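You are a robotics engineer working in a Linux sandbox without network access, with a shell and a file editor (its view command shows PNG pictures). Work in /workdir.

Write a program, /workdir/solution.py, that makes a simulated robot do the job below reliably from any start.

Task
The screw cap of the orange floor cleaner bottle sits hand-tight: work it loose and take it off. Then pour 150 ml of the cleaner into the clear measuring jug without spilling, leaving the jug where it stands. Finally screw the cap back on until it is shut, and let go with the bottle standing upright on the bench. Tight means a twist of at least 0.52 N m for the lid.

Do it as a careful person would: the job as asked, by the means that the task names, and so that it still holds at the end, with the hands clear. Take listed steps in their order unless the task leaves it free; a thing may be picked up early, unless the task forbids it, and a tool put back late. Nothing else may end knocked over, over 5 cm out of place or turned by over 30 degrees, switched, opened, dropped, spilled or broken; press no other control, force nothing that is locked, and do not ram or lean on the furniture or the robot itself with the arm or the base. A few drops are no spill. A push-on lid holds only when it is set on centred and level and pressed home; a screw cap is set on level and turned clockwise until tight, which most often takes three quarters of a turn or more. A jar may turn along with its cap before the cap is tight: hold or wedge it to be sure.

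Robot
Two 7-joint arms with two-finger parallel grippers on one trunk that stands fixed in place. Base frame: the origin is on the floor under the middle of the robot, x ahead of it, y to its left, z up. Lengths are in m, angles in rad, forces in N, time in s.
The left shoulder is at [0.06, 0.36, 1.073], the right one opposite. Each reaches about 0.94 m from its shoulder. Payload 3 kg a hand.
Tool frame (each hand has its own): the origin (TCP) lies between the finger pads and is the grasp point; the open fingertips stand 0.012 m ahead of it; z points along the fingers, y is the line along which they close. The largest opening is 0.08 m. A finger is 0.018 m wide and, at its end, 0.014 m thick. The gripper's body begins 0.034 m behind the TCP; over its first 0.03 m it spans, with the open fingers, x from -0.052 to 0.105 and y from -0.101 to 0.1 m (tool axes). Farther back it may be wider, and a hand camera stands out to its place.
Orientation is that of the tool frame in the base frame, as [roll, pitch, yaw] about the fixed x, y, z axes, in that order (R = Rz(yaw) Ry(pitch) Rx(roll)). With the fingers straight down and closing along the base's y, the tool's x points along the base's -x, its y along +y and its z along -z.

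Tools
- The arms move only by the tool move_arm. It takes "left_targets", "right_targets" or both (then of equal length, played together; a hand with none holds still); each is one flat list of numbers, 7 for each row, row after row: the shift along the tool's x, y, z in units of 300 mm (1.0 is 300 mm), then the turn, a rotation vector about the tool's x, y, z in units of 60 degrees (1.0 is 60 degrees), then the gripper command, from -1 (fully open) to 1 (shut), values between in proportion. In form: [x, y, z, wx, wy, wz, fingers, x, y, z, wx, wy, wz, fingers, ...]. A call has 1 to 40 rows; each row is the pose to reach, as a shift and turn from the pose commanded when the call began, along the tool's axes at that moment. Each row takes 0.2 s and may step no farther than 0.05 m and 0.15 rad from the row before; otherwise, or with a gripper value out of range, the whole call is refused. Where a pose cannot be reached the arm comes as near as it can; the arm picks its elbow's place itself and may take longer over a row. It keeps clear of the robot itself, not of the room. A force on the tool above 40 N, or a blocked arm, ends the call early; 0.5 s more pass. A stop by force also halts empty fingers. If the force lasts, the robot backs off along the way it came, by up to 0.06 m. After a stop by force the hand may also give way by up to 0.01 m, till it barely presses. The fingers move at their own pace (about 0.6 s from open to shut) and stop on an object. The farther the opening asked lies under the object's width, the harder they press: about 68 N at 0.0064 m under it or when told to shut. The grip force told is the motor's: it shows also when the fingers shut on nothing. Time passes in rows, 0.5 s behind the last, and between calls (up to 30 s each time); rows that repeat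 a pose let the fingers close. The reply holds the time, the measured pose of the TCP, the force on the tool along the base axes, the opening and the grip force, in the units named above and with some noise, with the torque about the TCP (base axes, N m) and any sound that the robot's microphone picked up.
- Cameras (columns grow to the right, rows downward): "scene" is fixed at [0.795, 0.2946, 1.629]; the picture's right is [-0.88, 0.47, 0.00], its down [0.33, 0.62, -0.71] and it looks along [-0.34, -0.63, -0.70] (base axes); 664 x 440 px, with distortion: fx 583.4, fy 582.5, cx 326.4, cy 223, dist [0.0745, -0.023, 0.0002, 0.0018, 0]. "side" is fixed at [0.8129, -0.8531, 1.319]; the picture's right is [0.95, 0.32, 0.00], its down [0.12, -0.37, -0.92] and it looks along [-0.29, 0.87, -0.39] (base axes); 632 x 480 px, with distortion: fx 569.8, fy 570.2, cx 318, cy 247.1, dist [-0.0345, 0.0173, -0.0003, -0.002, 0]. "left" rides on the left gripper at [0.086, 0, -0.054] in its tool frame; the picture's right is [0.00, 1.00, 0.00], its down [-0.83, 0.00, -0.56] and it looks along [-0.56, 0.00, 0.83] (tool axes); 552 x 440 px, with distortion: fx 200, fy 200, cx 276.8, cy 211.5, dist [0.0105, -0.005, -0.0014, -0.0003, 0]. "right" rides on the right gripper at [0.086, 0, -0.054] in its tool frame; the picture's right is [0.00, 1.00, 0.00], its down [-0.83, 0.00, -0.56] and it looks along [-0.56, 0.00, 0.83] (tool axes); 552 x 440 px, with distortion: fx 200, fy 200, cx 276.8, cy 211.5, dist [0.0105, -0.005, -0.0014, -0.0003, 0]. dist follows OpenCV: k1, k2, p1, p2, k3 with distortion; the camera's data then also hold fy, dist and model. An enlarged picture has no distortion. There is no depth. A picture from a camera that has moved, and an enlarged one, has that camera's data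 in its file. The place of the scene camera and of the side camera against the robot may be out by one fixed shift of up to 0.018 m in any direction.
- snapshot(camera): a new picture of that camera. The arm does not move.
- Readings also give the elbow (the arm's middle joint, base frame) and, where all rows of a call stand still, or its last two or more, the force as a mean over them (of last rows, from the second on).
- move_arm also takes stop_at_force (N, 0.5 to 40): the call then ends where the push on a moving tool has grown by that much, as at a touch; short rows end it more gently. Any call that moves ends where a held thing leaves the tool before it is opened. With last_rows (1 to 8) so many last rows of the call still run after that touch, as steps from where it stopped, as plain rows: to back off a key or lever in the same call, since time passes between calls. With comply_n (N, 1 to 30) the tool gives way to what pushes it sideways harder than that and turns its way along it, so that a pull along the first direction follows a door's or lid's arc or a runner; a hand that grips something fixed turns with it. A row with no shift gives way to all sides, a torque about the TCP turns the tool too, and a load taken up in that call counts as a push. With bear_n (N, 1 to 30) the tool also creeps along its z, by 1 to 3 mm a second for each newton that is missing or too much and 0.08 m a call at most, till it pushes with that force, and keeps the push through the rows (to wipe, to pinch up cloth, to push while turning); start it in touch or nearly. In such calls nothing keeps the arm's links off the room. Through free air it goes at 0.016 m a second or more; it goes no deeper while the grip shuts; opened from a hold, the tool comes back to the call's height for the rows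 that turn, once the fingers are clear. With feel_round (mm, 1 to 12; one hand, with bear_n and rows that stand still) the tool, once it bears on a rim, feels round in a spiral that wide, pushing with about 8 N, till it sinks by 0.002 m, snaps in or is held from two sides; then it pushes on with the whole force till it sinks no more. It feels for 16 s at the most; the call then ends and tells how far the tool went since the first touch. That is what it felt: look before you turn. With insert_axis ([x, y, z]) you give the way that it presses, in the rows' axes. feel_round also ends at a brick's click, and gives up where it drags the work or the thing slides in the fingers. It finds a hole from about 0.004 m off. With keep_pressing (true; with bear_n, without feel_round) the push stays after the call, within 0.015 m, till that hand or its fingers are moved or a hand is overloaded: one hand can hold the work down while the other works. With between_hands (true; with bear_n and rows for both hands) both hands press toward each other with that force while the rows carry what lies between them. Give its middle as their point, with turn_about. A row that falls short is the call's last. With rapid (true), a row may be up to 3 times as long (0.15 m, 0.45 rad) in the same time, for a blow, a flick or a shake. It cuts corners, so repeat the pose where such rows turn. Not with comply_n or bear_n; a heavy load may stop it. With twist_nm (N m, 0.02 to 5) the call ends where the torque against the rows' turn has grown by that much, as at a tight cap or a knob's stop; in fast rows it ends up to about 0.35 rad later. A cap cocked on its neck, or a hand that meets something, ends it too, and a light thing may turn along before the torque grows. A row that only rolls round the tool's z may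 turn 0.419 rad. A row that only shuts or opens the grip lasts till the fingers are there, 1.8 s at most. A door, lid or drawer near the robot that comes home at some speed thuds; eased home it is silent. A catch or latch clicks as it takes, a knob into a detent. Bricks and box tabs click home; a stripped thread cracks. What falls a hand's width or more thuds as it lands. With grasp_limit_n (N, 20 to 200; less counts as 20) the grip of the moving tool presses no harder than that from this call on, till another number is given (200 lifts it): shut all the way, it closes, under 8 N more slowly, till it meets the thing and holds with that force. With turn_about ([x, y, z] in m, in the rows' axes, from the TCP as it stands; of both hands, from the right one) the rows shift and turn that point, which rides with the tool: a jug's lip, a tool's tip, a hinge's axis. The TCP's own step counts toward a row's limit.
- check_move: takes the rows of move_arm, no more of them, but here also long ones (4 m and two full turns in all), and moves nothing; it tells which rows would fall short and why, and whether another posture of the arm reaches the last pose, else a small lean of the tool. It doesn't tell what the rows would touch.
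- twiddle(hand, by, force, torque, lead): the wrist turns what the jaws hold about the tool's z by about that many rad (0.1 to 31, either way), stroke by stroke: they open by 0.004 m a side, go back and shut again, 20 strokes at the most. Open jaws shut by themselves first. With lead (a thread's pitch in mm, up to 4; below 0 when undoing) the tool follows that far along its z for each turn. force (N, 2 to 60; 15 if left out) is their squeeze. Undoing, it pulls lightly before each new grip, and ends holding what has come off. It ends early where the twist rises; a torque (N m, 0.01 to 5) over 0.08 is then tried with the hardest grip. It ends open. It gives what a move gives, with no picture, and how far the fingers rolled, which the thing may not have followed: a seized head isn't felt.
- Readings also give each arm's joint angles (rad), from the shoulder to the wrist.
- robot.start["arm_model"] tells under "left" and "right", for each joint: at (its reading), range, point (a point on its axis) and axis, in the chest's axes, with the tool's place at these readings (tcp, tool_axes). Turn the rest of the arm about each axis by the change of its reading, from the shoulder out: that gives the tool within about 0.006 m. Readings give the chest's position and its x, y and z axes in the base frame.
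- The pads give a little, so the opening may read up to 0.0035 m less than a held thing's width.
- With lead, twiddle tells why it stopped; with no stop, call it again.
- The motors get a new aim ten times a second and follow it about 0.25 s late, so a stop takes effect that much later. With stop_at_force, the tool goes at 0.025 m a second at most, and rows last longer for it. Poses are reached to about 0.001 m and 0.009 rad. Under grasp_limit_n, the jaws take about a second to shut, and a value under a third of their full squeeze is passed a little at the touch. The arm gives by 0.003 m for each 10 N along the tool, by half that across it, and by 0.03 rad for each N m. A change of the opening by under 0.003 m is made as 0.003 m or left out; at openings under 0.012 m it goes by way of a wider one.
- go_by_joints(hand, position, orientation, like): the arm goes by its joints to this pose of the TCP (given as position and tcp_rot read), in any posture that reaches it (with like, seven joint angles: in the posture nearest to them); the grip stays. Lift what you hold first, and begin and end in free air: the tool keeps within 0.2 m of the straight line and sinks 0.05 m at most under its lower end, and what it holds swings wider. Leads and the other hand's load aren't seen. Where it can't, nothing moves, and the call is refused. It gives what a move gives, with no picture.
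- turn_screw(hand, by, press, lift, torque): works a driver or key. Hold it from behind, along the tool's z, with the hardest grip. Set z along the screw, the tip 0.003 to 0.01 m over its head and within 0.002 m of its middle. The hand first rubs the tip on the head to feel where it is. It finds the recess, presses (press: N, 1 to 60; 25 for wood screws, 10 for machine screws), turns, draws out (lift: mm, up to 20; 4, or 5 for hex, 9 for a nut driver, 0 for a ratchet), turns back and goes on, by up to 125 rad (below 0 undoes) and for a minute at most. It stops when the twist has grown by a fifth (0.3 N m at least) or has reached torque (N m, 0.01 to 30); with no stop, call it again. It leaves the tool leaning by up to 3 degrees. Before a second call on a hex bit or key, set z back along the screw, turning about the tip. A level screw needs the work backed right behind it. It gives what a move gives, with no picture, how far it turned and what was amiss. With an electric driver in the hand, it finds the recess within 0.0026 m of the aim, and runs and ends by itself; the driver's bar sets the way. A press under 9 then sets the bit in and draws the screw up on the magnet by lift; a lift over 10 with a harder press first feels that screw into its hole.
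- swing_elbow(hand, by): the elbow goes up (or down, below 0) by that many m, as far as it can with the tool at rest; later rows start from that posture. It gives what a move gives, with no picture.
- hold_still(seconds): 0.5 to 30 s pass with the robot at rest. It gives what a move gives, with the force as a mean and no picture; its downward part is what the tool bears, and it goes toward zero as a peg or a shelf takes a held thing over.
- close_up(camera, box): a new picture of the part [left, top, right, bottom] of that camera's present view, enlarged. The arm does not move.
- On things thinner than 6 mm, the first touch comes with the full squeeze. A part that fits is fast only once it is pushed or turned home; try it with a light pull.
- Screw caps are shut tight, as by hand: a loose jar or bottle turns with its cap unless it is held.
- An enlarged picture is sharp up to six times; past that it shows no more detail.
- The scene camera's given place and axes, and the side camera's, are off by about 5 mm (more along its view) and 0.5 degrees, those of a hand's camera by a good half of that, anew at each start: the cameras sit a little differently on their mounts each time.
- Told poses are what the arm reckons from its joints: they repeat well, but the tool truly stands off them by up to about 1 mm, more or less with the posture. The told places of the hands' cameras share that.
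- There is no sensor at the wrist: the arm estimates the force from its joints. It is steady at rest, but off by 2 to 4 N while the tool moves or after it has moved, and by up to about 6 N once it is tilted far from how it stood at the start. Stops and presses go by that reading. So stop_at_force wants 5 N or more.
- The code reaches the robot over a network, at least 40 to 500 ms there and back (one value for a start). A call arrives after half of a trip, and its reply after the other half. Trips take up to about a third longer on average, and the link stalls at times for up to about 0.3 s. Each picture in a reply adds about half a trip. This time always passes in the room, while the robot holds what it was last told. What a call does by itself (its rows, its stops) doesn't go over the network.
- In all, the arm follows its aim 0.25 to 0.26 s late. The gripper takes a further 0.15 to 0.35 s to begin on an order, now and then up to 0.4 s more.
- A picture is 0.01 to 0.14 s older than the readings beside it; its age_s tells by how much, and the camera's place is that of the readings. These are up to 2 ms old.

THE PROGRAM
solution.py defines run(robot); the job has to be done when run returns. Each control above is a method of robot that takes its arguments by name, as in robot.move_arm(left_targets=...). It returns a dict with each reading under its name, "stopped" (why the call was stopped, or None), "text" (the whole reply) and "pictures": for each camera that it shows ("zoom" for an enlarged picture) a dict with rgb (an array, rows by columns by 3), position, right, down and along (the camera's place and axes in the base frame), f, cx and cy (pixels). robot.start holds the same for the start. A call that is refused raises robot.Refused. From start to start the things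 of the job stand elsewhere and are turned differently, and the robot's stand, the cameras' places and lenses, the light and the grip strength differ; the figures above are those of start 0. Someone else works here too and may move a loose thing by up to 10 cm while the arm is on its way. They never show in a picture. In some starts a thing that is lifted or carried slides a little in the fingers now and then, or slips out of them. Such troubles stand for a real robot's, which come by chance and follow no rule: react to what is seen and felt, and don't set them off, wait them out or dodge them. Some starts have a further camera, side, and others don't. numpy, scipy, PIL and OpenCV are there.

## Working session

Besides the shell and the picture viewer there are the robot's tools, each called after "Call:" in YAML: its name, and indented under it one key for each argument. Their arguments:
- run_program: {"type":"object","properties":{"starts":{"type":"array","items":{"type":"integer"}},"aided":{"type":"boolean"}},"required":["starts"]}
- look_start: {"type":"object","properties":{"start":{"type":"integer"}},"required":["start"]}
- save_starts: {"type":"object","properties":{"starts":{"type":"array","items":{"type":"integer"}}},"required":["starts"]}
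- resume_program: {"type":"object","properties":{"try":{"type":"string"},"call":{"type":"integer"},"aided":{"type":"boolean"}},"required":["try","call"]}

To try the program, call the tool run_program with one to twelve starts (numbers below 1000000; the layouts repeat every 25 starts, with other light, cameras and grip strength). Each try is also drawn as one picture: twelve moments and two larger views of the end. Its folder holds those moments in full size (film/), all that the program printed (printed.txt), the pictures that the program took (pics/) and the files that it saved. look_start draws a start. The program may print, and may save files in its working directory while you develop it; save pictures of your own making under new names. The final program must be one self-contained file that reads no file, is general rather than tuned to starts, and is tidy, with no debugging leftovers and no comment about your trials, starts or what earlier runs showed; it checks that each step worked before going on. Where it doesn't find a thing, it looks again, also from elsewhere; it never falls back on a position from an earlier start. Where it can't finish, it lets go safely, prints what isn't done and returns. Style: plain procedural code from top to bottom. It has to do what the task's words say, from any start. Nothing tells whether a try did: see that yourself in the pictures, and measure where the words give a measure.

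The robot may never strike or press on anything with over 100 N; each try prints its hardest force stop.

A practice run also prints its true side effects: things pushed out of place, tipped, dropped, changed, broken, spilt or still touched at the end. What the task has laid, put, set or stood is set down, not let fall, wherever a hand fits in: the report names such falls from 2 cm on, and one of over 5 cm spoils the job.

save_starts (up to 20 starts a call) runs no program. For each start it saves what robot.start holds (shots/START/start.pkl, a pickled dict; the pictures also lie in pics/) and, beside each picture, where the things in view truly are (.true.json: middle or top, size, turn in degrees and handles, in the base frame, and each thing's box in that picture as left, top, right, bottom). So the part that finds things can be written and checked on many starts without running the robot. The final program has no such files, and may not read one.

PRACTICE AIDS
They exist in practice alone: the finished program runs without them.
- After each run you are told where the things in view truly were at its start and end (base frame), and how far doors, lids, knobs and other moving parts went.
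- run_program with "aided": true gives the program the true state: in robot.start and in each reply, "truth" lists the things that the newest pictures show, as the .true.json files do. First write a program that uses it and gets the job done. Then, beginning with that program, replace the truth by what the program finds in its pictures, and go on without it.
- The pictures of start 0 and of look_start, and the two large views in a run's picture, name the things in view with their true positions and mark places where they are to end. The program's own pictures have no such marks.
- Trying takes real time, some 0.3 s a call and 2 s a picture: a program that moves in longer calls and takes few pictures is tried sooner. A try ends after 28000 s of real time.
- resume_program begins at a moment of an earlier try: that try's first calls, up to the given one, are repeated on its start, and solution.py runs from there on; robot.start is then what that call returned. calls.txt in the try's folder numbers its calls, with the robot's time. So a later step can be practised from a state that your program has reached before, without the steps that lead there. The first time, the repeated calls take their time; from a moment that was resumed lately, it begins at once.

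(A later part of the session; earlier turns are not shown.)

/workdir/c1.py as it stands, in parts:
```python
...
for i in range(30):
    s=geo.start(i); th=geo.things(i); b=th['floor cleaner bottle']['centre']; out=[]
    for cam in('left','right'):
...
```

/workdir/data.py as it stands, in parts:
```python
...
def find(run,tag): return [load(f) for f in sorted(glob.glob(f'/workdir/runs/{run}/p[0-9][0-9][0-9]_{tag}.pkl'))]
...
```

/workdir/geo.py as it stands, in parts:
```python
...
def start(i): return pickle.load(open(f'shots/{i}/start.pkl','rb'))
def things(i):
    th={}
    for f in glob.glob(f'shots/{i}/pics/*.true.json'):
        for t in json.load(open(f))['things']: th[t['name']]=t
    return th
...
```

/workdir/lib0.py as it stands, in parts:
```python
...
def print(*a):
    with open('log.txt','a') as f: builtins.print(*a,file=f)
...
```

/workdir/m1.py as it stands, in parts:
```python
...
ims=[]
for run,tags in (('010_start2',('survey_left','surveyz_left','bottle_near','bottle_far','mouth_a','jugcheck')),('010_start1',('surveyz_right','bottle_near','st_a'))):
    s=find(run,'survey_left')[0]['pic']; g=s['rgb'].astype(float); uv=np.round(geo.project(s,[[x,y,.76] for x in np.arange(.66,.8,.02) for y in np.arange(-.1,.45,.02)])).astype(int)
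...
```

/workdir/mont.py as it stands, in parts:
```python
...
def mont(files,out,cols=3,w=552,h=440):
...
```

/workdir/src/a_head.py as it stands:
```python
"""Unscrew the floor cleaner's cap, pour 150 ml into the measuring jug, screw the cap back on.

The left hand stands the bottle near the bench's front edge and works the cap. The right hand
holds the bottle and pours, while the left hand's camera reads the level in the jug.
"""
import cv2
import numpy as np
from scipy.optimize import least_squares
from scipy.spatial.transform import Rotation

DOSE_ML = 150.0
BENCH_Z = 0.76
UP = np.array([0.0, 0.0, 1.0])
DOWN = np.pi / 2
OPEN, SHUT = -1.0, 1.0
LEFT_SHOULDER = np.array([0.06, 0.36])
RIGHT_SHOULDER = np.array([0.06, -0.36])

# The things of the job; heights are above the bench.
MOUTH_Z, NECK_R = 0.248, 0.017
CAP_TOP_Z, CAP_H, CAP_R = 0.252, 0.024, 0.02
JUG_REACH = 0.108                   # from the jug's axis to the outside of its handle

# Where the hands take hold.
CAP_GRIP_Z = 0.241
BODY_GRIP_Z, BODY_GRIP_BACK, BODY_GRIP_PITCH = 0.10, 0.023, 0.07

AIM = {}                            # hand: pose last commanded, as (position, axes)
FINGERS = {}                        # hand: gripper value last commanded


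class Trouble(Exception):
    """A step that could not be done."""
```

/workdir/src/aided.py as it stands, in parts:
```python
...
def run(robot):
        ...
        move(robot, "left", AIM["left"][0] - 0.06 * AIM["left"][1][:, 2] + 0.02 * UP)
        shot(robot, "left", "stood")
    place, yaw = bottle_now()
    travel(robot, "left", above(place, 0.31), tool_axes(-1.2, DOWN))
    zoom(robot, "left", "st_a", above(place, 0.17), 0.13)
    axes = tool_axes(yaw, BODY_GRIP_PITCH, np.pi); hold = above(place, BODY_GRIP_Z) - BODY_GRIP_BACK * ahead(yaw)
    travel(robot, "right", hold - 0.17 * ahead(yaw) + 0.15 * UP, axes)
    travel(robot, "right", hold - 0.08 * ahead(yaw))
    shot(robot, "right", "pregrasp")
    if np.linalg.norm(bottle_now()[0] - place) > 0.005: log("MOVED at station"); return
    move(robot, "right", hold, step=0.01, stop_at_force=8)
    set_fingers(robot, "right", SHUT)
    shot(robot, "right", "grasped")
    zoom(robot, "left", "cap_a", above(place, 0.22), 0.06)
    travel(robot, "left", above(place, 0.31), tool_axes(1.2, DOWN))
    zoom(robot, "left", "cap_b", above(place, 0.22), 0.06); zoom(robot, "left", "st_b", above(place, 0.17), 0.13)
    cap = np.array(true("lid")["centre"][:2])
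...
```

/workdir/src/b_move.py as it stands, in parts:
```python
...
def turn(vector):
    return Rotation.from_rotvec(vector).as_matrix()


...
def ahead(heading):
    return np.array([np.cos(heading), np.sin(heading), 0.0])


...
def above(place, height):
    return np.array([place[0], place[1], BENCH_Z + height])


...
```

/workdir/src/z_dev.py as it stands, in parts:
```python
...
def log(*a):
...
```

View /workdir/v/a.png

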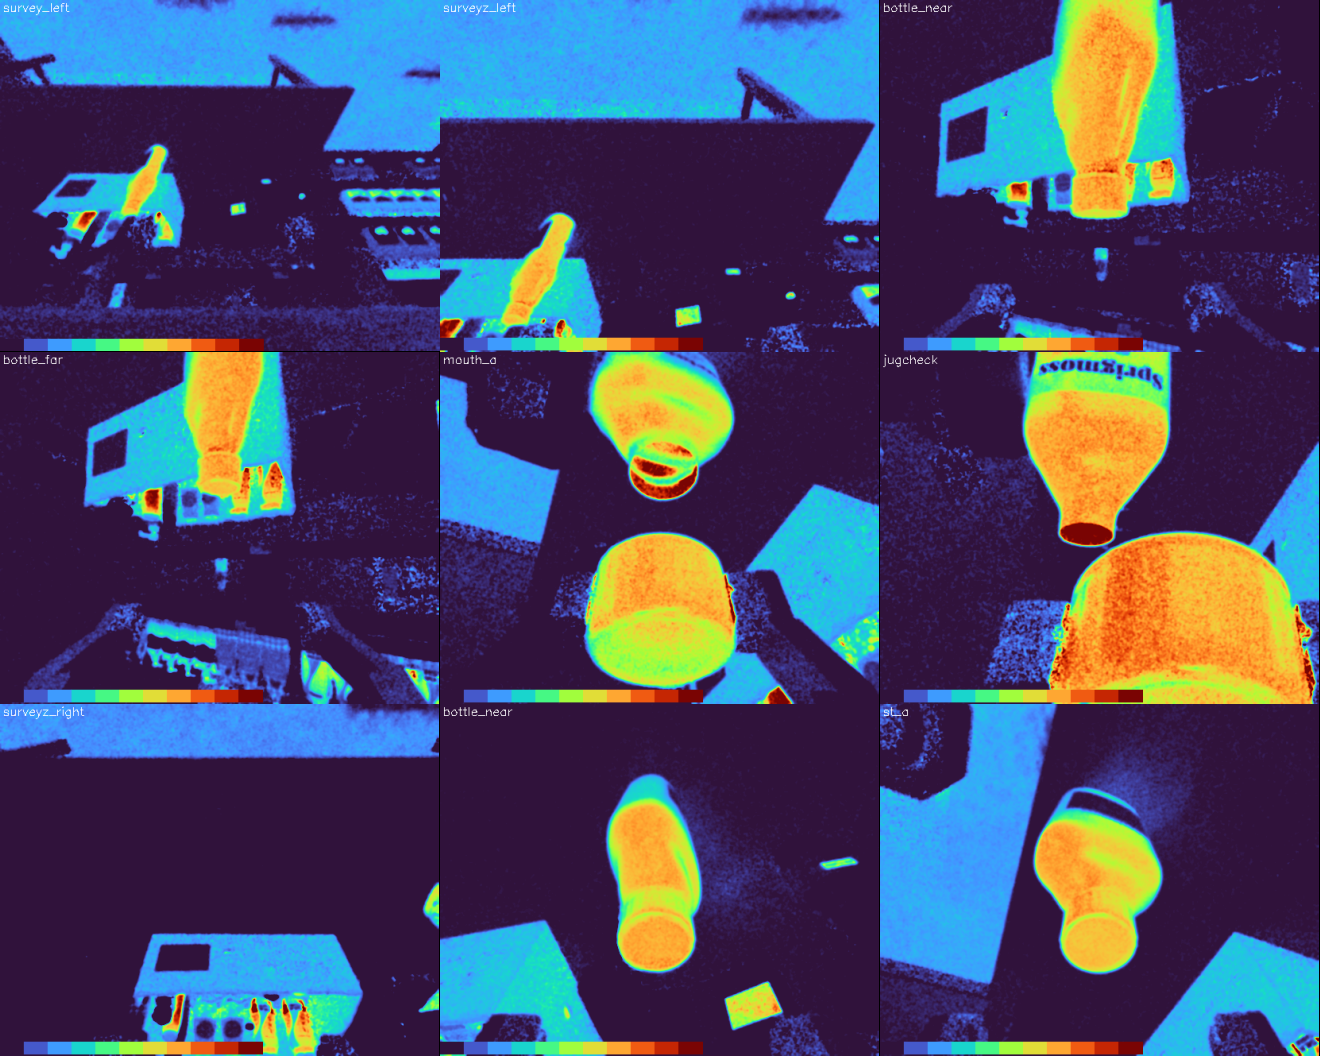

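```bash
cd /workdir && cat > src/c_see.py <<'E'
# ---------------------------------------------------------------- pictures

def project(view, points):
    ray = np.asarray(points, float) - view["position"]
    depth = np.maximum(ray @ view["axes"][:, 2], 0.01)
    return view["centre"] + view["f"] * (ray @ view["axes"][:, :2]) / depth[..., None]


def remounted(view, error):
    """The view from a camera that sits off its told place by a shift and a turn, in its own axes."""
    return dict(view, position=view["position"] + view["axes"] @ error[:3], axes=view["axes"] @ turn(error[3:]))


def sample(image, pixels, outside=0.0):
    """The image's values between its pixels."""
    flat = pixels.reshape(-1, 2).T[::-1]
    return map_coordinates(image, flat, order=1, cval=outside).reshape(pixels.shape[:-1])


def orangeness(view):
    """Near 0.7 on the bottle and its cap, under 0.4 on cardboard and floor, 0 on what is grey or pink."""
    red, green, blue = np.moveaxis(view["colour"], -1, 0) + 0.02
    return np.clip(np.log(red / green) - 2 * np.maximum(np.log(blue / green), 0), 0, 0.7)


def blueness(view):
    red, green, blue = np.moveaxis(view["colour"], -1, 0) + 0.02
    return np.clip(np.log(blue / red), 0, 0.7)


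# ---------------------------------------------------------------- outlines

def rings(profile):
    """A solid as a stack of rings, from rows of height, two half widths and squareness."""
    angle = np.linspace(0, 2 * np.pi, 48, endpoint=False)
    z, a, b, power = np.asarray(profile, float).T[..., None]
    size = (np.abs(np.cos(angle)) ** power + np.abs(np.sin(angle)) ** power) ** (-1 / power)
    return np.stack([a * size * np.cos(angle), b * size * np.sin(angle), z + 0 * size], -1)


def outline(view, solid):
    """Marks on the solid's outline in the view, each between two of its points, with outward normals."""
    height, width = view["colour"].shape[:2]
    flat = project(view, solid.reshape(-1, 3))
    count = solid.shape[1]
    cover = np.zeros((height, width), np.uint8)
    sides = []
    for first in range(0, len(flat) - count, count):
        hull = first + cv2.convexHull(flat[first:first + 2 * count].astype(np.float32), returnPoints=False)[:, 0]
        cv2.fillConvexPoly(cover, np.round(flat[hull] * 16).astype(np.int32), 1, shift=4)
        sides.append(np.c_[hull, np.roll(hull, -1)])
    sides = np.concatenate(sides)
    along = flat[sides[:, 1]] - flat[sides[:, 0]]
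    length = np.linalg.norm(along, axis=1) + 1e-9
    marks = np.minimum(np.ceil(length / 5), 80).astype(int)
    side = np.repeat(np.arange(len(sides)), marks)
    share = np.concatenate([(np.arange(n) + 0.5) / n for n in marks])[:, None]
    normal = (along[side] / length[side, None]) @ [[0, -1], [1, 0]]
    pixel = flat[sides[side, 0]] + share * along[side]
    free = sample(cover.astype(np.float32), pixel + 2 * normal, outside=1.0) < 0.5
    return sides[side[free]], share[free], normal[free], np.minimum(length / marks, 5)[side[free]]


def marks_on(solid, sides, share):
    points = solid.reshape(-1, 3)
    return (1 - share) * points[sides[:, 0]] + share * points[sides[:, 1]]


def steepest_drop(image, pixel, normal, reach):
    """How far along each normal the image drops most steeply, and by how much."""
    steps = np.arange(-np.ceil(reach) - 3, np.ceil(reach) + 4)
    profile = sample(image, pixel[:, None] + steps[:, None] * normal[:, None], outside=np.nan)
    drop = np.nan_to_num(profile[:, :-4] - profile[:, 4:])
    best = 1 + np.argmax(drop[:, 1:-1] * (1 - 0.3 * (steps[3:-3] / steps[-3]) ** 2), axis=1)
    before, peak, after = (drop[np.arange(len(best)), best + k] for k in (-1, 0, 1))
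    fine = np.clip(0.5 * (after - before) / np.maximum(2 * peak - before - after, 1e-6), -1, 1)
    return steps[2:-2][best] + fine, peak


def fit_outline(views, images, scene, guess, spread, reach, least_drop=0.12):
    """Fit values so that a solid's outline lies where the images drop.

    scene(values, view) gives the view as corrected and the solid. spread is how far each value may
    plausibly lie from its guess, reach how far off the outline may be at first (m).
    Gives the values and the share of the outline that was confirmed.
    """
    guess, spread = np.array(guess, float), np.array(spread, float)
    values = guess.copy()
    for reach in np.geomspace(reach, 0.0015, 7):
        found = []
        for view, image in zip(views, images):
            seen, solid = scene(values, view)
            sides, share, normal, length = outline(seen, solid)
            points = marks_on(solid, sides, share)
            pixel = project(seen, points)
            size = np.linalg.norm(points - seen["position"], axis=1) / seen["f"]
            offset, drop = steepest_drop(image, pixel, normal, max(reach / np.median(np.r_[size, 0.001]), 2.5))
            found.append((view, sides, share, normal, pixel + offset[:, None] * normal, size, length, drop))
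        size, length, drop = (np.concatenate([part[k] for part in found]) for k in (5, 6, 7))
        if (drop > least_drop).sum() < 10:
            return guess, 0.0

        def misfit(trial):
            gaps = []
            for view, sides, share, normal, target, *_ in found:
                seen, solid = scene(trial, view)
                gaps.append(((project(seen, marks_on(solid, sides, share)) - target) * normal).sum(1))
            return np.concatenate(gaps) * size

        slope = np.stack([(misfit(values + 0.01 * step) - misfit(values)) / 0.01 for step in np.diag(spread)], 1)
        slack = np.maximum(reach / 3, size)
        for _ in range(5):
            gap = misfit(values)
            weight = (drop > least_drop) * length / 20 / (slack ** 2 + gap ** 2)
            values += spread * np.linalg.solve(slope.T @ (weight[:, None] * slope) + np.eye(len(values)),
                                               (guess - values) / spread - slope.T @ (weight * gap))
    confirmed = (drop > least_drop) & (np.abs(misfit(values)) < 2 * slack)
    return values, float(length[confirmed].sum() / length.sum())


E
sed -i 's/^from scipy.optimize import least_squares/from scipy.ndimage import map_coordinates/' src/a_head.py
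cat > off.py <<'E'
# offline access to the program's parts
import numpy as np,cv2,geo,data
exec(open('src/a_head.py').read()); exec(open('src/b_move.py').read()); exec(open('src/c_see.py').read())
def asview(p,white):
    ax=np.array([p['right'],p['down'],p['along']]).T; rgb=p['rgb']
    if 'dist' in p:
        K=np.array([[p['f'],0,p['cx']],[0,p.get('fy',p['f']),p['cy']],[0,0,1]]); K2=K.copy(); K2[1,1]=p['f']; rgb=cv2.undistort(rgb,K,np.array(p['dist']),None,K2)
    return dict(position=np.array(p['position']),axes=ax,f=p['f'],centre=np.array([p['cx'],p['cy']]),colour=cv2.GaussianBlur(rgb.astype(np.float32),(0,0),1)/white,rgb=rgb)
def white(run,hand):
    s=data.find(run,'survey_'+hand)[0]['pic']; g=s['rgb'].astype(float); y0=s['position'][1]
    uv=np.round(geo.project(s,[[x,y0+y,.76] for x in np.arange(.66,.8,.02) for y in np.arange(-.25,.25,.02)])).astype(int)
    return np.median(g[uv[:,1],uv[:,0]],0).astype(np.float32)
def draw(view,solid,im=None,col=(0,255,0)):
    if im is None: im=np.clip(view['colour'][:,:,::-1]*150,0,255).astype(np.uint8).copy()
    s,sh,n,l=outline(view,solid)
    for u in project(view,marks_on(solid,s,sh)): cv2.circle(im,tuple(np.round(u*8).astype(int).tolist()),6,col,-1,cv2.LINE_AA,3)
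    return im
E
cat > cal1.py <<'E'
from off import *; from mont import mont
import time
Z=np.array([0,.003,.01,.08,.145,.155,.165,.175,.185,.195,.205,.215,.222,.228,.248])
A=np.array([.046,.049,.05,.05,.05,.05,.048,.044,.039,.032,.025,.02,.018,.017,.017]); B=np.array([.027,.03,.031,.031,.031,.031,.03,.029,.027,.024,.021,.018,.017,.017,.017])
N=np.array([3,3,3,3,3,3,3,2.8,2.6,2.4,2.2,2,2,2,2.])
views=[]
for k,run in enumerate(('010_start1','010_start2')):
    for tag in 'surveyz_left survey_right bottle_far bottle_near st_a st_b cap_a cap_b jugcheck pregrasp jugside'.split():
        hand='right' if 'right' in tag or tag=='pregrasp' else 'left'
        for d in data.find(run,tag):
            t=d['truth']['floor cleaner bottle']
            if t['tilt']>0 or abs(t['centre'][2]-.884)>.002: continue
            v=asview(d['pic'],white(run,hand)); v.update(k=2*k+(hand=='right'),t=t,capped=tag not in('jugcheck','jugside'),tag=tag); views.append(v)
n=len(Z)
def scene(x,v):
    prof=np.c_[Z,x[:n],x[n:2*n],np.interp(Z,[0,.155,.19,.215],[x[2*n],x[2*n],x[2*n+1],2])]; prof[-1,0]=x[2*n+2]; prof[-3:,2]=prof[-3:,1]
    c=x[2*n+3:2*n+7]
    if v['capped']: prof=np.r_[prof[:-2],[[c[0]-.0005,.017,.017,2],[c[0],c[1],c[1],2],[c[2]-.003,c[1],c[1],2],[c[2],c[3],c[3],2]]]
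    t=v['t']; e=x[2*n+7+6*v['k']:][:6]
    return remounted(v,e),rings(prof)@turn(np.radians(t['yaw'])*UP).T+above(t['centre'],0)
g=np.r_[A,B,3,2.5,.248,.227,.02,.252,.018,np.zeros(24)]; sp=np.r_[np.full(2*n,.003),.5,.5,.001,.002,.001,.001,.002,np.tile([.003]*3+[.005]*3,4)]
t0=time.time(); x,q=fit_outline(views,[orangeness(v) for v in views],scene,g,sp,.008); print(len(views),time.time()-t0,q)
np.set_printoptions(suppress=True,precision=4,linewidth=150)
print(np.c_[Z,x[:n],x[n:2*n]].T); print(x[2*n:2*n+7]); print(x[2*n+7:].reshape(4,6))
mont([draw(*scene(x,v)) for v in views[::2][:12]],'v/a.png',4,440,352)
E
python3 cal1.py
```

```text
24 2.711648941040039 0.8795657499368301
[[0.     0.003  0.01   0.08   0.145  0.155  0.165  0.175  0.185  0.195  0.205  0.215  0.222  0.228  0.248 ]
 [0.0459 0.0475 0.0485 0.0497 0.0489 0.0485 0.0477 0.0439 0.0379 0.0316 0.0254 0.0189 0.0169 0.0168 0.015 ]
 [0.0267 0.0302 0.0308 0.0288 0.0305 0.0304 0.0295 0.027  0.0237 0.0231 0.0219 0.0191 0.017  0.017  0.017 ]]
[2.7077 2.197  0.248  0.2271 0.019  0.253  0.0168]
[[ 0.0016 -0.0004  0.0042 -0.0081 -0.0025  0.0097]
 [-0.0013 -0.0006 -0.0033 -0.0007 -0.0062 -0.0032]
 [ 0.0004  0.0013  0.0041 -0.0028 -0.0008  0.0043]
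 [ 0.0001  0.0005 -0.0017  0.0007  0.0018 -0.0037]]
```

View /workdir/v/a.png

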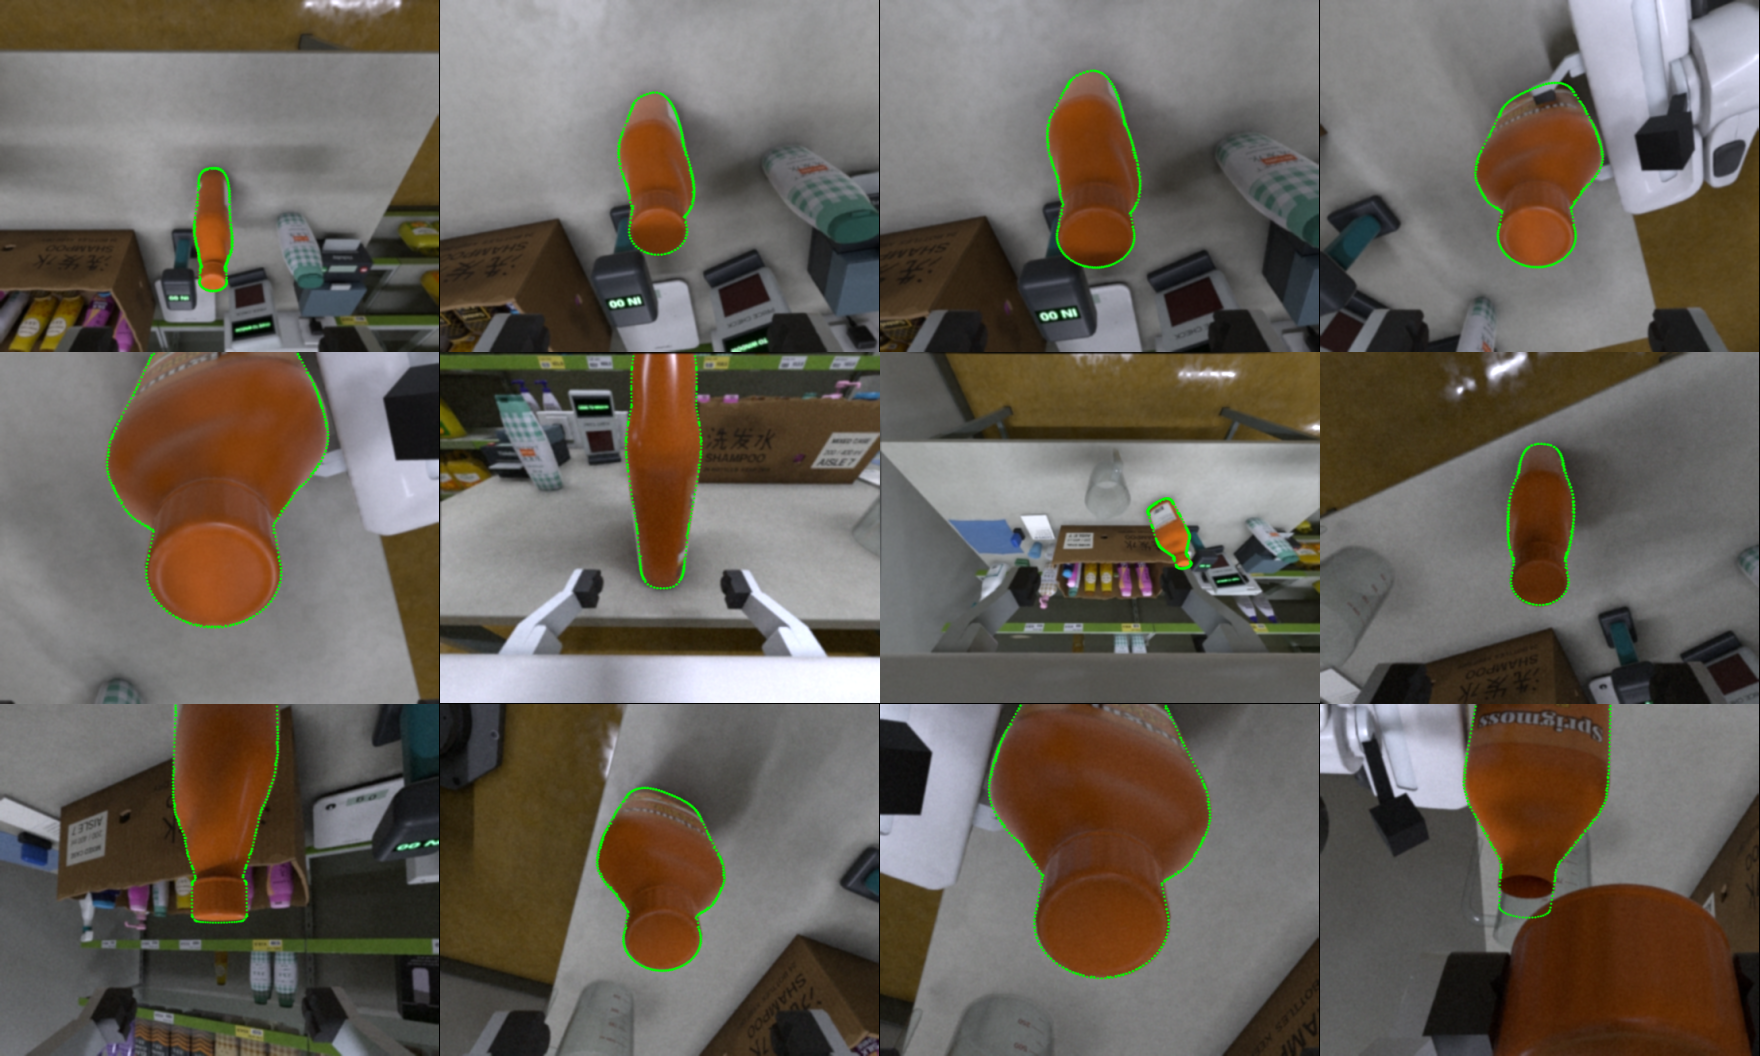

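```bash
cd /workdir && sed -i "s/cap_b jugcheck pregrasp jugside/cap_b jugcheck pregrasp jugside off mouth_a mouth_b mouthw_a/; s/capped=tag not in('jugcheck','jugside')/capped=tag not in('jugcheck','jugside','off','mouth_a','mouth_b','mouthw_a')/; s/.215,.222,.228,.248\])/.215,.222,.226,.229])/; s/3,2.5,.248,.227/2.7,2.3,.229,.227/; s/views\[::2\]\[:12\]/[v for v in views if not v['capped']][:8]/" cal1.py && python3 cal1.py
cat > jug1.py <<'E'
from off import *; from mont import mont
ims=[]
for run in ('010_start1','010_start2'):
    for tag in 'jugtop jugmid jugside'.split():
        d=data.find(run,tag)[0]; v=asview(d['pic'],white(run,'right' if tag=='jugtop' else 'left')); t=d['truth']['measuring jug']
        g=v['colour'].mean(2); g=np.log(g+.05); hp=g-cv2.GaussianBlur(g,(0,0),6); im=cv2.cvtColor(np.clip(128+hp*900,0,255).astype(np.uint8),cv2.COLOR_GRAY2BGR)
        a=np.linspace(0,2*np.pi,40)
        for r,z in((.057,.145),(.047,0)):
            for u in project(v,np.c_[r*np.cos(a),r*np.sin(a),0*a]+above(t['centre'],z)): cv2.circle(im,tuple(np.round(u*8).astype(int).tolist()),8,(0,0,255),-1,cv2.LINE_AA,3)
        ims.append(im)
mont(ims,'v/b.png',3)
E
python3 jug1.py
```

```text
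29 3.412097930908203 0.8730223402733643
[[0.     0.003  0.01   0.08   0.145  0.155  0.165  0.175  0.185  0.195  0.205  0.215  0.222  0.226  0.229 ]
 [0.0451 0.0477 0.0487 0.05   0.0488 0.0482 0.0473 0.0435 0.0376 0.0312 0.025  0.0184 0.0168 0.0166 0.0167]
 [0.0269 0.0304 0.0309 0.0288 0.0304 0.0304 0.0294 0.0268 0.0236 0.0232 0.0218 0.0191 0.017  0.017  0.017 ]]
[2.7161 2.1204 0.233  0.227  0.0189 0.2526 0.0166]
[[ 0.0015 -0.0004  0.0054 -0.0059 -0.0024  0.0091]
 [-0.0013 -0.0001 -0.0029 -0.0001 -0.0061 -0.004 ]
 [ 0.0002  0.0012  0.0051 -0.0013 -0.0007  0.0041]
 [ 0.0002  0.001  -0.0014  0.0015  0.0018 -0.0044]]
```

View /workdir/v/b.png

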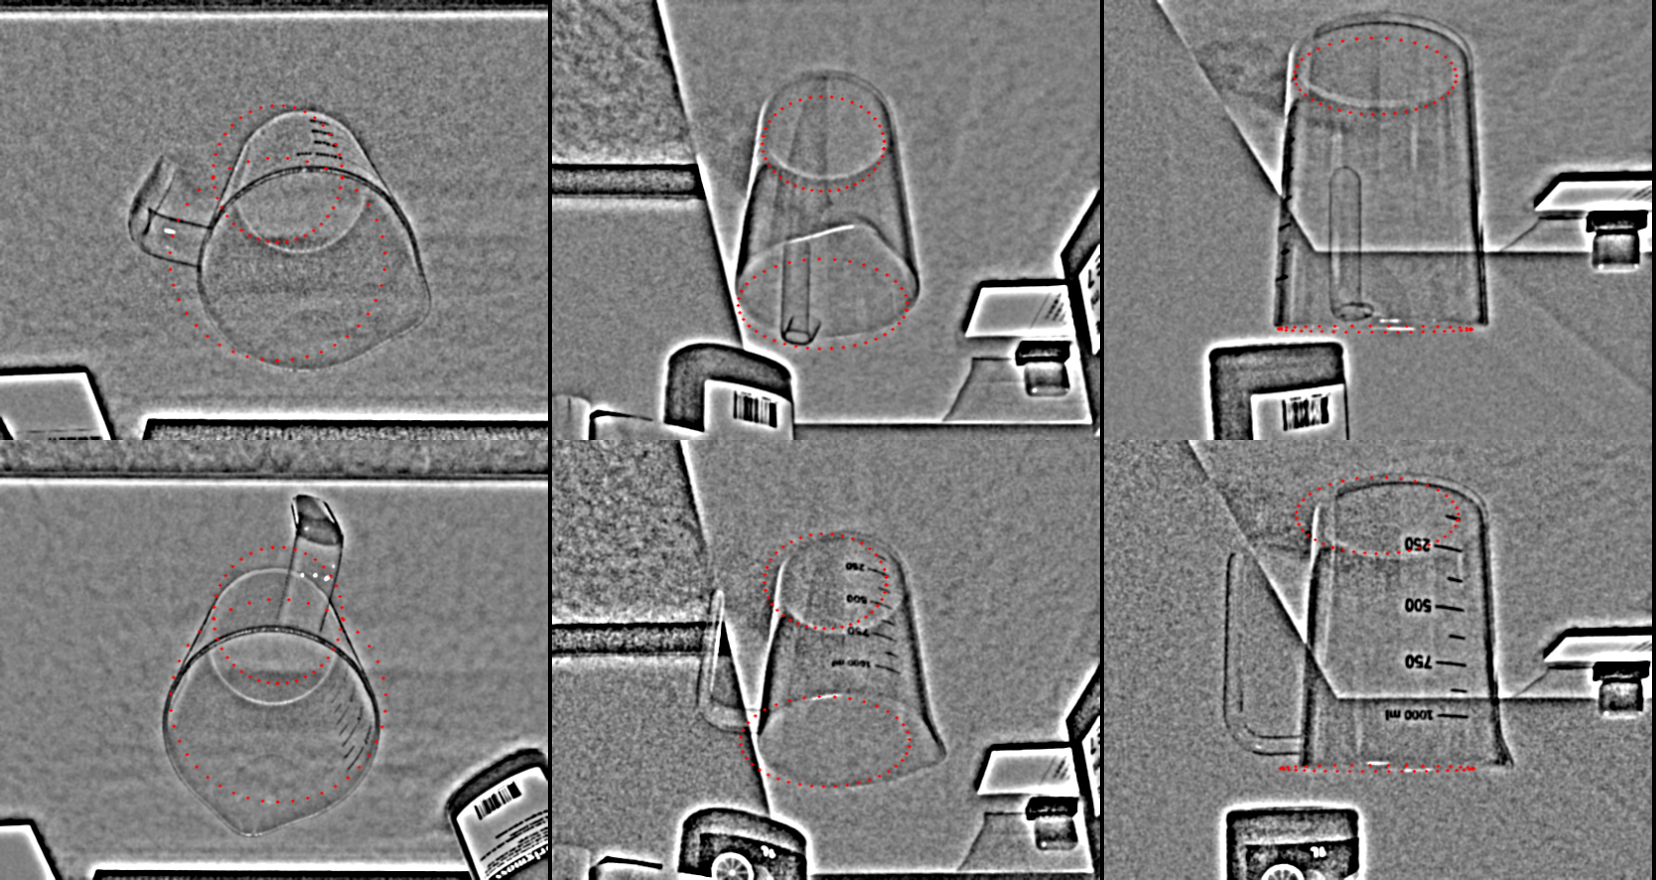

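```bash
cd /workdir && cat > src/d_find.py <<'E'
# ---------------------------------------------------------------- the things in a picture

def grid(middle, span, step):
    xs, ys = (np.arange(-s, s + step / 2, step) for s in np.broadcast_to(span, 2))
    return np.stack(np.meshgrid(middle[0] + xs, middle[1] + ys, [BENCH_Z]), -1).reshape(-1, 3)


def spot_jug(view, places, slack):
    """Of the places, the one where faint edges best follow a jug's rim, foot and sides; and how well."""
    grey = np.log(view["colour"].mean(2) + 0.05)
    slope = (cv2.Sobel(grey, -1, 1, 0) + 1j * cv2.Sobel(grey, -1, 0, 1)) ** 2
    blur = max(1.2, slack * view["f"] / np.linalg.norm(places.mean(0) - view["position"]))
    cos, sin, power = (cv2.GaussianBlur(part, (0, 0), blur) for part in (slope.real, slope.imag, np.abs(slope)))
    power += 2 * np.percentile(power, 30)

    angle = np.linspace(0, 2 * np.pi, 32, endpoint=False)
    circle = np.c_[np.cos(angle), np.sin(angle), 0 * angle]
    foot, rim = JUG_FOOT_R * circle, JUG_RIM_R * circle + JUG_H * UP
    points = [places[:, None] + foot, places[:, None] + rim]
    tangents = [np.broadcast_to(np.cross(UP, circle), points[0].shape)] * 2
    eye = view["position"] - places
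    cone = JUG_FOOT_R + (JUG_RIM_R - JUG_FOOT_R) * eye[:, 2] / JUG_H
    spread = np.arccos(np.minimum(cone / (np.hypot(eye[:, 0], eye[:, 1]) + 1e-6), 1))
    for side in (-spread, spread):
        bearing = np.arctan2(eye[:, 1], eye[:, 0]) + side
        out = np.c_[np.cos(bearing), np.sin(bearing), 0 * bearing][:, None]
        rise = (JUG_RIM_R - JUG_FOOT_R) * out + JUG_H * UP
        points.append(places[:, None] + JUG_FOOT_R * out + np.linspace(0.05, 0.95, 12)[:, None] * rise)
        tangents.append(np.broadcast_to(rise / JUG_H, points[-1].shape))
    points, tangents = np.concatenate(points, 1), np.concatenate(tangents, 1)
    pixels = project(view, points)
    way = 2 * np.angle((project(view, points + 0.001 * tangents) - pixels) @ [1, 1j])
    score = -(sample(cos / power, pixels) * np.cos(way) + sample(sin / power, pixels) * np.sin(way)).mean(1)
    return places[score.argmax()], float(score.max())


def spot_bottle(view, places):
    """Of the places, the one where orange fills a standing bottle's middle and ends at its cap; and how well."""
    orange = np.clip((orangeness(view) - 0.35) / 0.25, 0, 1)
    inside = sample(orange, project(view, places[:, None] + np.linspace(0.01, 0.245, 24)[:, None] * UP))
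    top = places + (CAP_TOP_Z - CAP_H / 2) * UP
    sight = top - view["position"]
    across = np.cross(sight, UP)
    beyond = np.cross(across, sight)
    across, beyond = (v / (np.linalg.norm(v, axis=1, keepdims=True) + 1e-9) for v in (across, beyond))
    around = top[:, None] + 0.031 * np.stack([across, -across, beyond], 1)
    cap = top[:, None] + 0.012 * np.stack([across, -across, beyond], 1)
    score = (0.3 * inside[:, :16].mean(1) + 0.4 * inside[:, 16:].mean(1)
             + 0.3 * (sample(orange, project(view, cap)) - sample(orange, project(view, around))).mean(1))
    return places[score.argmax()], float(score.max())


def standing(solid, place, yaw):
    return solid @ turn(yaw * UP).T + above(place, 0.0)


def fit_bottle(view, place, yaws, reach, solid):
    """Place and yaw of the standing bottle, and the share of its outline that is confirmed."""
    def scene(values, view):
        return view, standing(solid, values[:2], values[2]) + values[3] * UP

    image = orangeness(view)
    values, share = max((fit_outline([view], [image], scene, [*place[:2], yaw, 0], [reach, reach, 0.5, 0.002], reach)
                         for yaw in yaws), key=lambda fit: fit[1])
    return above(values, 0.0), (values[2] + np.pi / 2) % np.pi - np.pi / 2, share


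E
cat >> off.py <<'E'
JUG_H,JUG_FOOT_R,JUG_RIM_R=.145,.0475,.058
exec(open('src/d_find.py').read())
def jugaxis(t): return above(np.array(t['centre'])-.0165*ahead(np.radians(t['yaw'])),0)
PROF=[(0,.046,.027,2.7),(.006,.0497,.0305,2.7),(.155,.0497,.0305,2.7),(.165,.048,.0298,2.6),(.175,.044,.028,2.45),(.185,.0383,.0258,2.3),(.205,.0253,.021,2.1),(.215,.019,.0182,2),(.222,.017,.017,2)]
CAPPED=rings(PROF+[(.2275,.017,.017,2),(.228,.0195,.0195,2),(.249,.0195,.0195,2),(.252,.017,.017,2)])
def startview(i,hand):
    p=geo.start(i)['pictures'][hand]; g=p['rgb'].astype(float); y0=p['position'][1]
    uv=np.round(geo.project(p,[[x,y0+y,.76] for x in np.arange(.66,.8,.02) for y in np.arange(-.25,.15,.02)])).astype(int)
    return asview(p,np.median(g[uv[:,1],uv[:,0]],0).astype(np.float32))
E
cat > t1.py <<'E'
from off import *; import time
np.set_printoptions(suppress=True,precision=3,linewidth=150)
for i in range(30):
    th=geo.things(i); J=jugaxis(th['measuring jug']); b=th['floor cleaner bottle']; out=[]
    for hand in('right','left'):
        v=startview(i,hand); G=grid([.76,-.2],[.17,.42],.004); t0=time.time()
        p,s=spot_jug(v,G,.003); far=G[np.linalg.norm(G-J,axis=1)>.05]; s2=spot_jug(v,far,.003)[1]
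        out.append('jug %s %.2f/%.2f'%(((p-J)[:2]*1000).round().astype(int),s,s2))
    v=startview(i,'left'); p,s=spot_bottle(v,grid([.78,.15],[.2,.45],.006)); p2,yaw,q=fit_bottle(v,p,np.arange(4)*np.pi/4,.015,CAPPED)
    out.append('bot %s %.2f -> %s %.0f %.2f'%(((p-b['centre'])[:2]*1000).round().astype(int),s,((p2-b['centre'])[:2]*1000).round().astype(int),(np.degrees(yaw)-b['yaw']+90)%180-90,q))
    print(i,' | '.join(out))
E
time python3 t1.py
```

```text
0 jug [-2  0] 0.63/0.49 | jug [-2  0] 0.65/0.41 | bot [ 6 -9] 0.95 -> [ 0 -2] -4 0.92
1 jug [3 0] 0.53/0.31 | jug [-1 -8] 0.58/0.36 | bot [-11  -2] 1.00 -> [-1 -3] -8 0.88
2 jug [-3  1] 0.76/0.45 | jug [-3 -3] 0.59/0.33 | bot [-179  107] 0.53 -> [-198  108] 15 0.20
3 jug [-6 -3] 0.65/0.57 | jug [-2 -3] 0.49/0.33 | bot [-16   4] 0.97 -> [-2  0] 2 0.92
4 jug [ 7 -4] 0.66/0.37 | jug [-1  0] 0.55/0.34 | bot [ -3 -13] 0.88 -> [ 0 -3] -0 0.89
5 jug [-1 -2] 0.70/0.62 | jug [-1  6] 0.55/0.40 | bot [-30  19] 0.79 -> [-3  4] 3 0.79
6 jug [-7 -4] 0.68/0.52 | jug [1 0] 0.62/0.33 | bot [2 0] 0.77 -> [1 0] 6 0.85
7 jug [-6 -2] 0.74/0.36 | jug [-6 -2] 0.65/0.30 | bot [ -4 -12] 0.91 -> [ 1 -3] -2 0.87
8 jug [-5 -1] 0.61/0.27 | jug [-1 -1] 0.47/0.33 | bot [ 3 -2] 0.83 -> [-1 -4] -3 0.98
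9 jug [-6 -5] 0.59/0.40 | jug [ 2 -9] 0.63/0.33 | bot [ 11 -14] 0.89 -> [-1 -2] 4 0.93
10 jug [ 2 -2] 0.71/0.34 | jug [-6 -2] 0.59/0.42 | bot [ 3 -9] 0.80 -> [-4 -4] 6 0.99
11 jug [2 2] 0.43/0.31 | jug [ 2 -2] 0.43/0.33 | bot [-7 -2] 0.76 -> [ 1 -3] -18 0.92
12 jug [-6 -3] 0.61/0.23 | jug [  6 -11] 0.35/0.23 | bot [ 8 -5] 0.90 -> [ 2 -3] -2 0.98
13 jug [-8 -1] 0.63/0.35 | jug [ 4 11] 0.63/0.37 | bot [-1  4] 0.88 -> [1 3] -4 0.92
14 jug [-3 -7] 0.71/0.40 | jug [ 9 -3] 0.48/0.42 | bot [11 -3] 0.83 -> [ 6 -1] 3 0.98
15 jug [2 1] 0.47/0.46 | jug [-6  1] 0.60/0.35 | bot [-65  38] 0.77 -> [-30  22] 71 0.42
16 jug [3 6] 0.70/0.57 | jug [-1 -2] 0.52/0.39 | bot [ 3 -6] 1.00 -> [ 3 -2] -1 0.90
17 jug [0 3] 0.60/0.26 | jug [0 3] 0.36/0.29 | bot [8 5] 1.00 -> [14 -1] 3 0.88
18 jug [-2 -1] 0.73/0.31 | jug [-2 -1] 0.56/0.27 | bot [-16  -2] 1.00 -> [ 0 -6] 4 0.89
19 jug [-3 -1] 0.73/0.40 | jug [-7  7] 0.63/0.40 | bot [-4  3] 0.99 -> [-1  0] 0 0.92
20 jug [-2 -2] 0.68/0.32 | jug [-2  2] 0.59/0.29 | bot [-7  4] 0.82 -> [-4  1] 7 0.93
21 jug [-6  4] 0.60/0.59 | jug [-38 704] 0.38/0.38 | bot [-2 -2] 0.99 -> [-2  1] 2 0.92
22 jug [-2 -1] 0.60/0.27 | jug [-6  3] 0.48/0.25 | bot [-7 -3] 0.83 -> [-4 -3] -12 0.98
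23 jug [ 3 -3] 0.70/0.30 | jug [-1  5] 0.56/0.49 | bot [-2  2] 0.85 -> [-4  3] 0 0.86
24 jug [-138  428] 0.58/0.58 | jug [-2  0] 0.45/0.34 | bot [ 5 -7] 0.92 -> [2 0] -5 0.96
25 jug [-2 -4] 0.69/0.40 | jug [-6 -4] 0.67/0.35 | bot [ 0 -9] 0.92 -> [-4 -5] -3 0.93
26 jug [-5  0] 0.61/0.42 | jug [ 267 -128] 0.37/0.37 | bot [-11  -2] 1.00 -> [-2 -3] -6 0.87
27 jug [-3 -3] 0.70/0.45 | jug [-3  9] 0.67/0.34 | bot [7 5] 0.99 -> [0 2] -3 0.66
28 jug [14 -3] 0.61/0.56 | jug [ 2 -3] 0.47/0.34 | bot [-10   4] 1.00 -> [3 0] -3 0.83
29 jug [-1  0] 0.54/0.41 | jug [-1 -4] 0.52/0.38 | bot [-9  5] 0.82 -> [ 0 -2] 2 0.70
real	0m36.483s
user	0m31.905s
sys	0m4.011s
```

```bash
cd /workdir && cat > m1.py <<'E'
from off import *; from mont import mont
ims=[]
for run in ('010_start2','010_start1'):
    w=white(run,'left'); e=asview(data.find(run,'empty')[0]['pic'],w)
    for d in [data.find(run,'onset')[-1]]+data.find(run,'level')[::3]+data.find(run,'final'):
        v=asview(d['pic'],w); L=np.log((e['colour']+.02)/(v['colour']+.02)); print(np.median(L,(0,1)))
        L-=np.median(L,(0,1))
        ims.append(np.clip(v['colour'][:,:,::-1]*150,0,255).astype(np.uint8)); ims.append(cv2.applyColorMap(np.clip(L[...,0]*170,0,255).astype(np.uint8),cv2.COLORMAP_TURBO))
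mont(ims,'v/a.png',4,400,320)
E
python3 m1.py
```

```text
[-0.06311592 -0.06327017 -0.06416266]
[-0.03761528 -0.03760937 -0.03811606]
[-0.05011916 -0.04996278 -0.04926091]
[0.0452509  0.05072659 0.0501594 ]
[-0.0618593  -0.06178693 -0.0623895 ]
[-0.05653084 -0.05629265 -0.05654601]
[-0.01791831 -0.01776746 -0.01766095]
[0.04095018 0.04352711 0.04527049]
```

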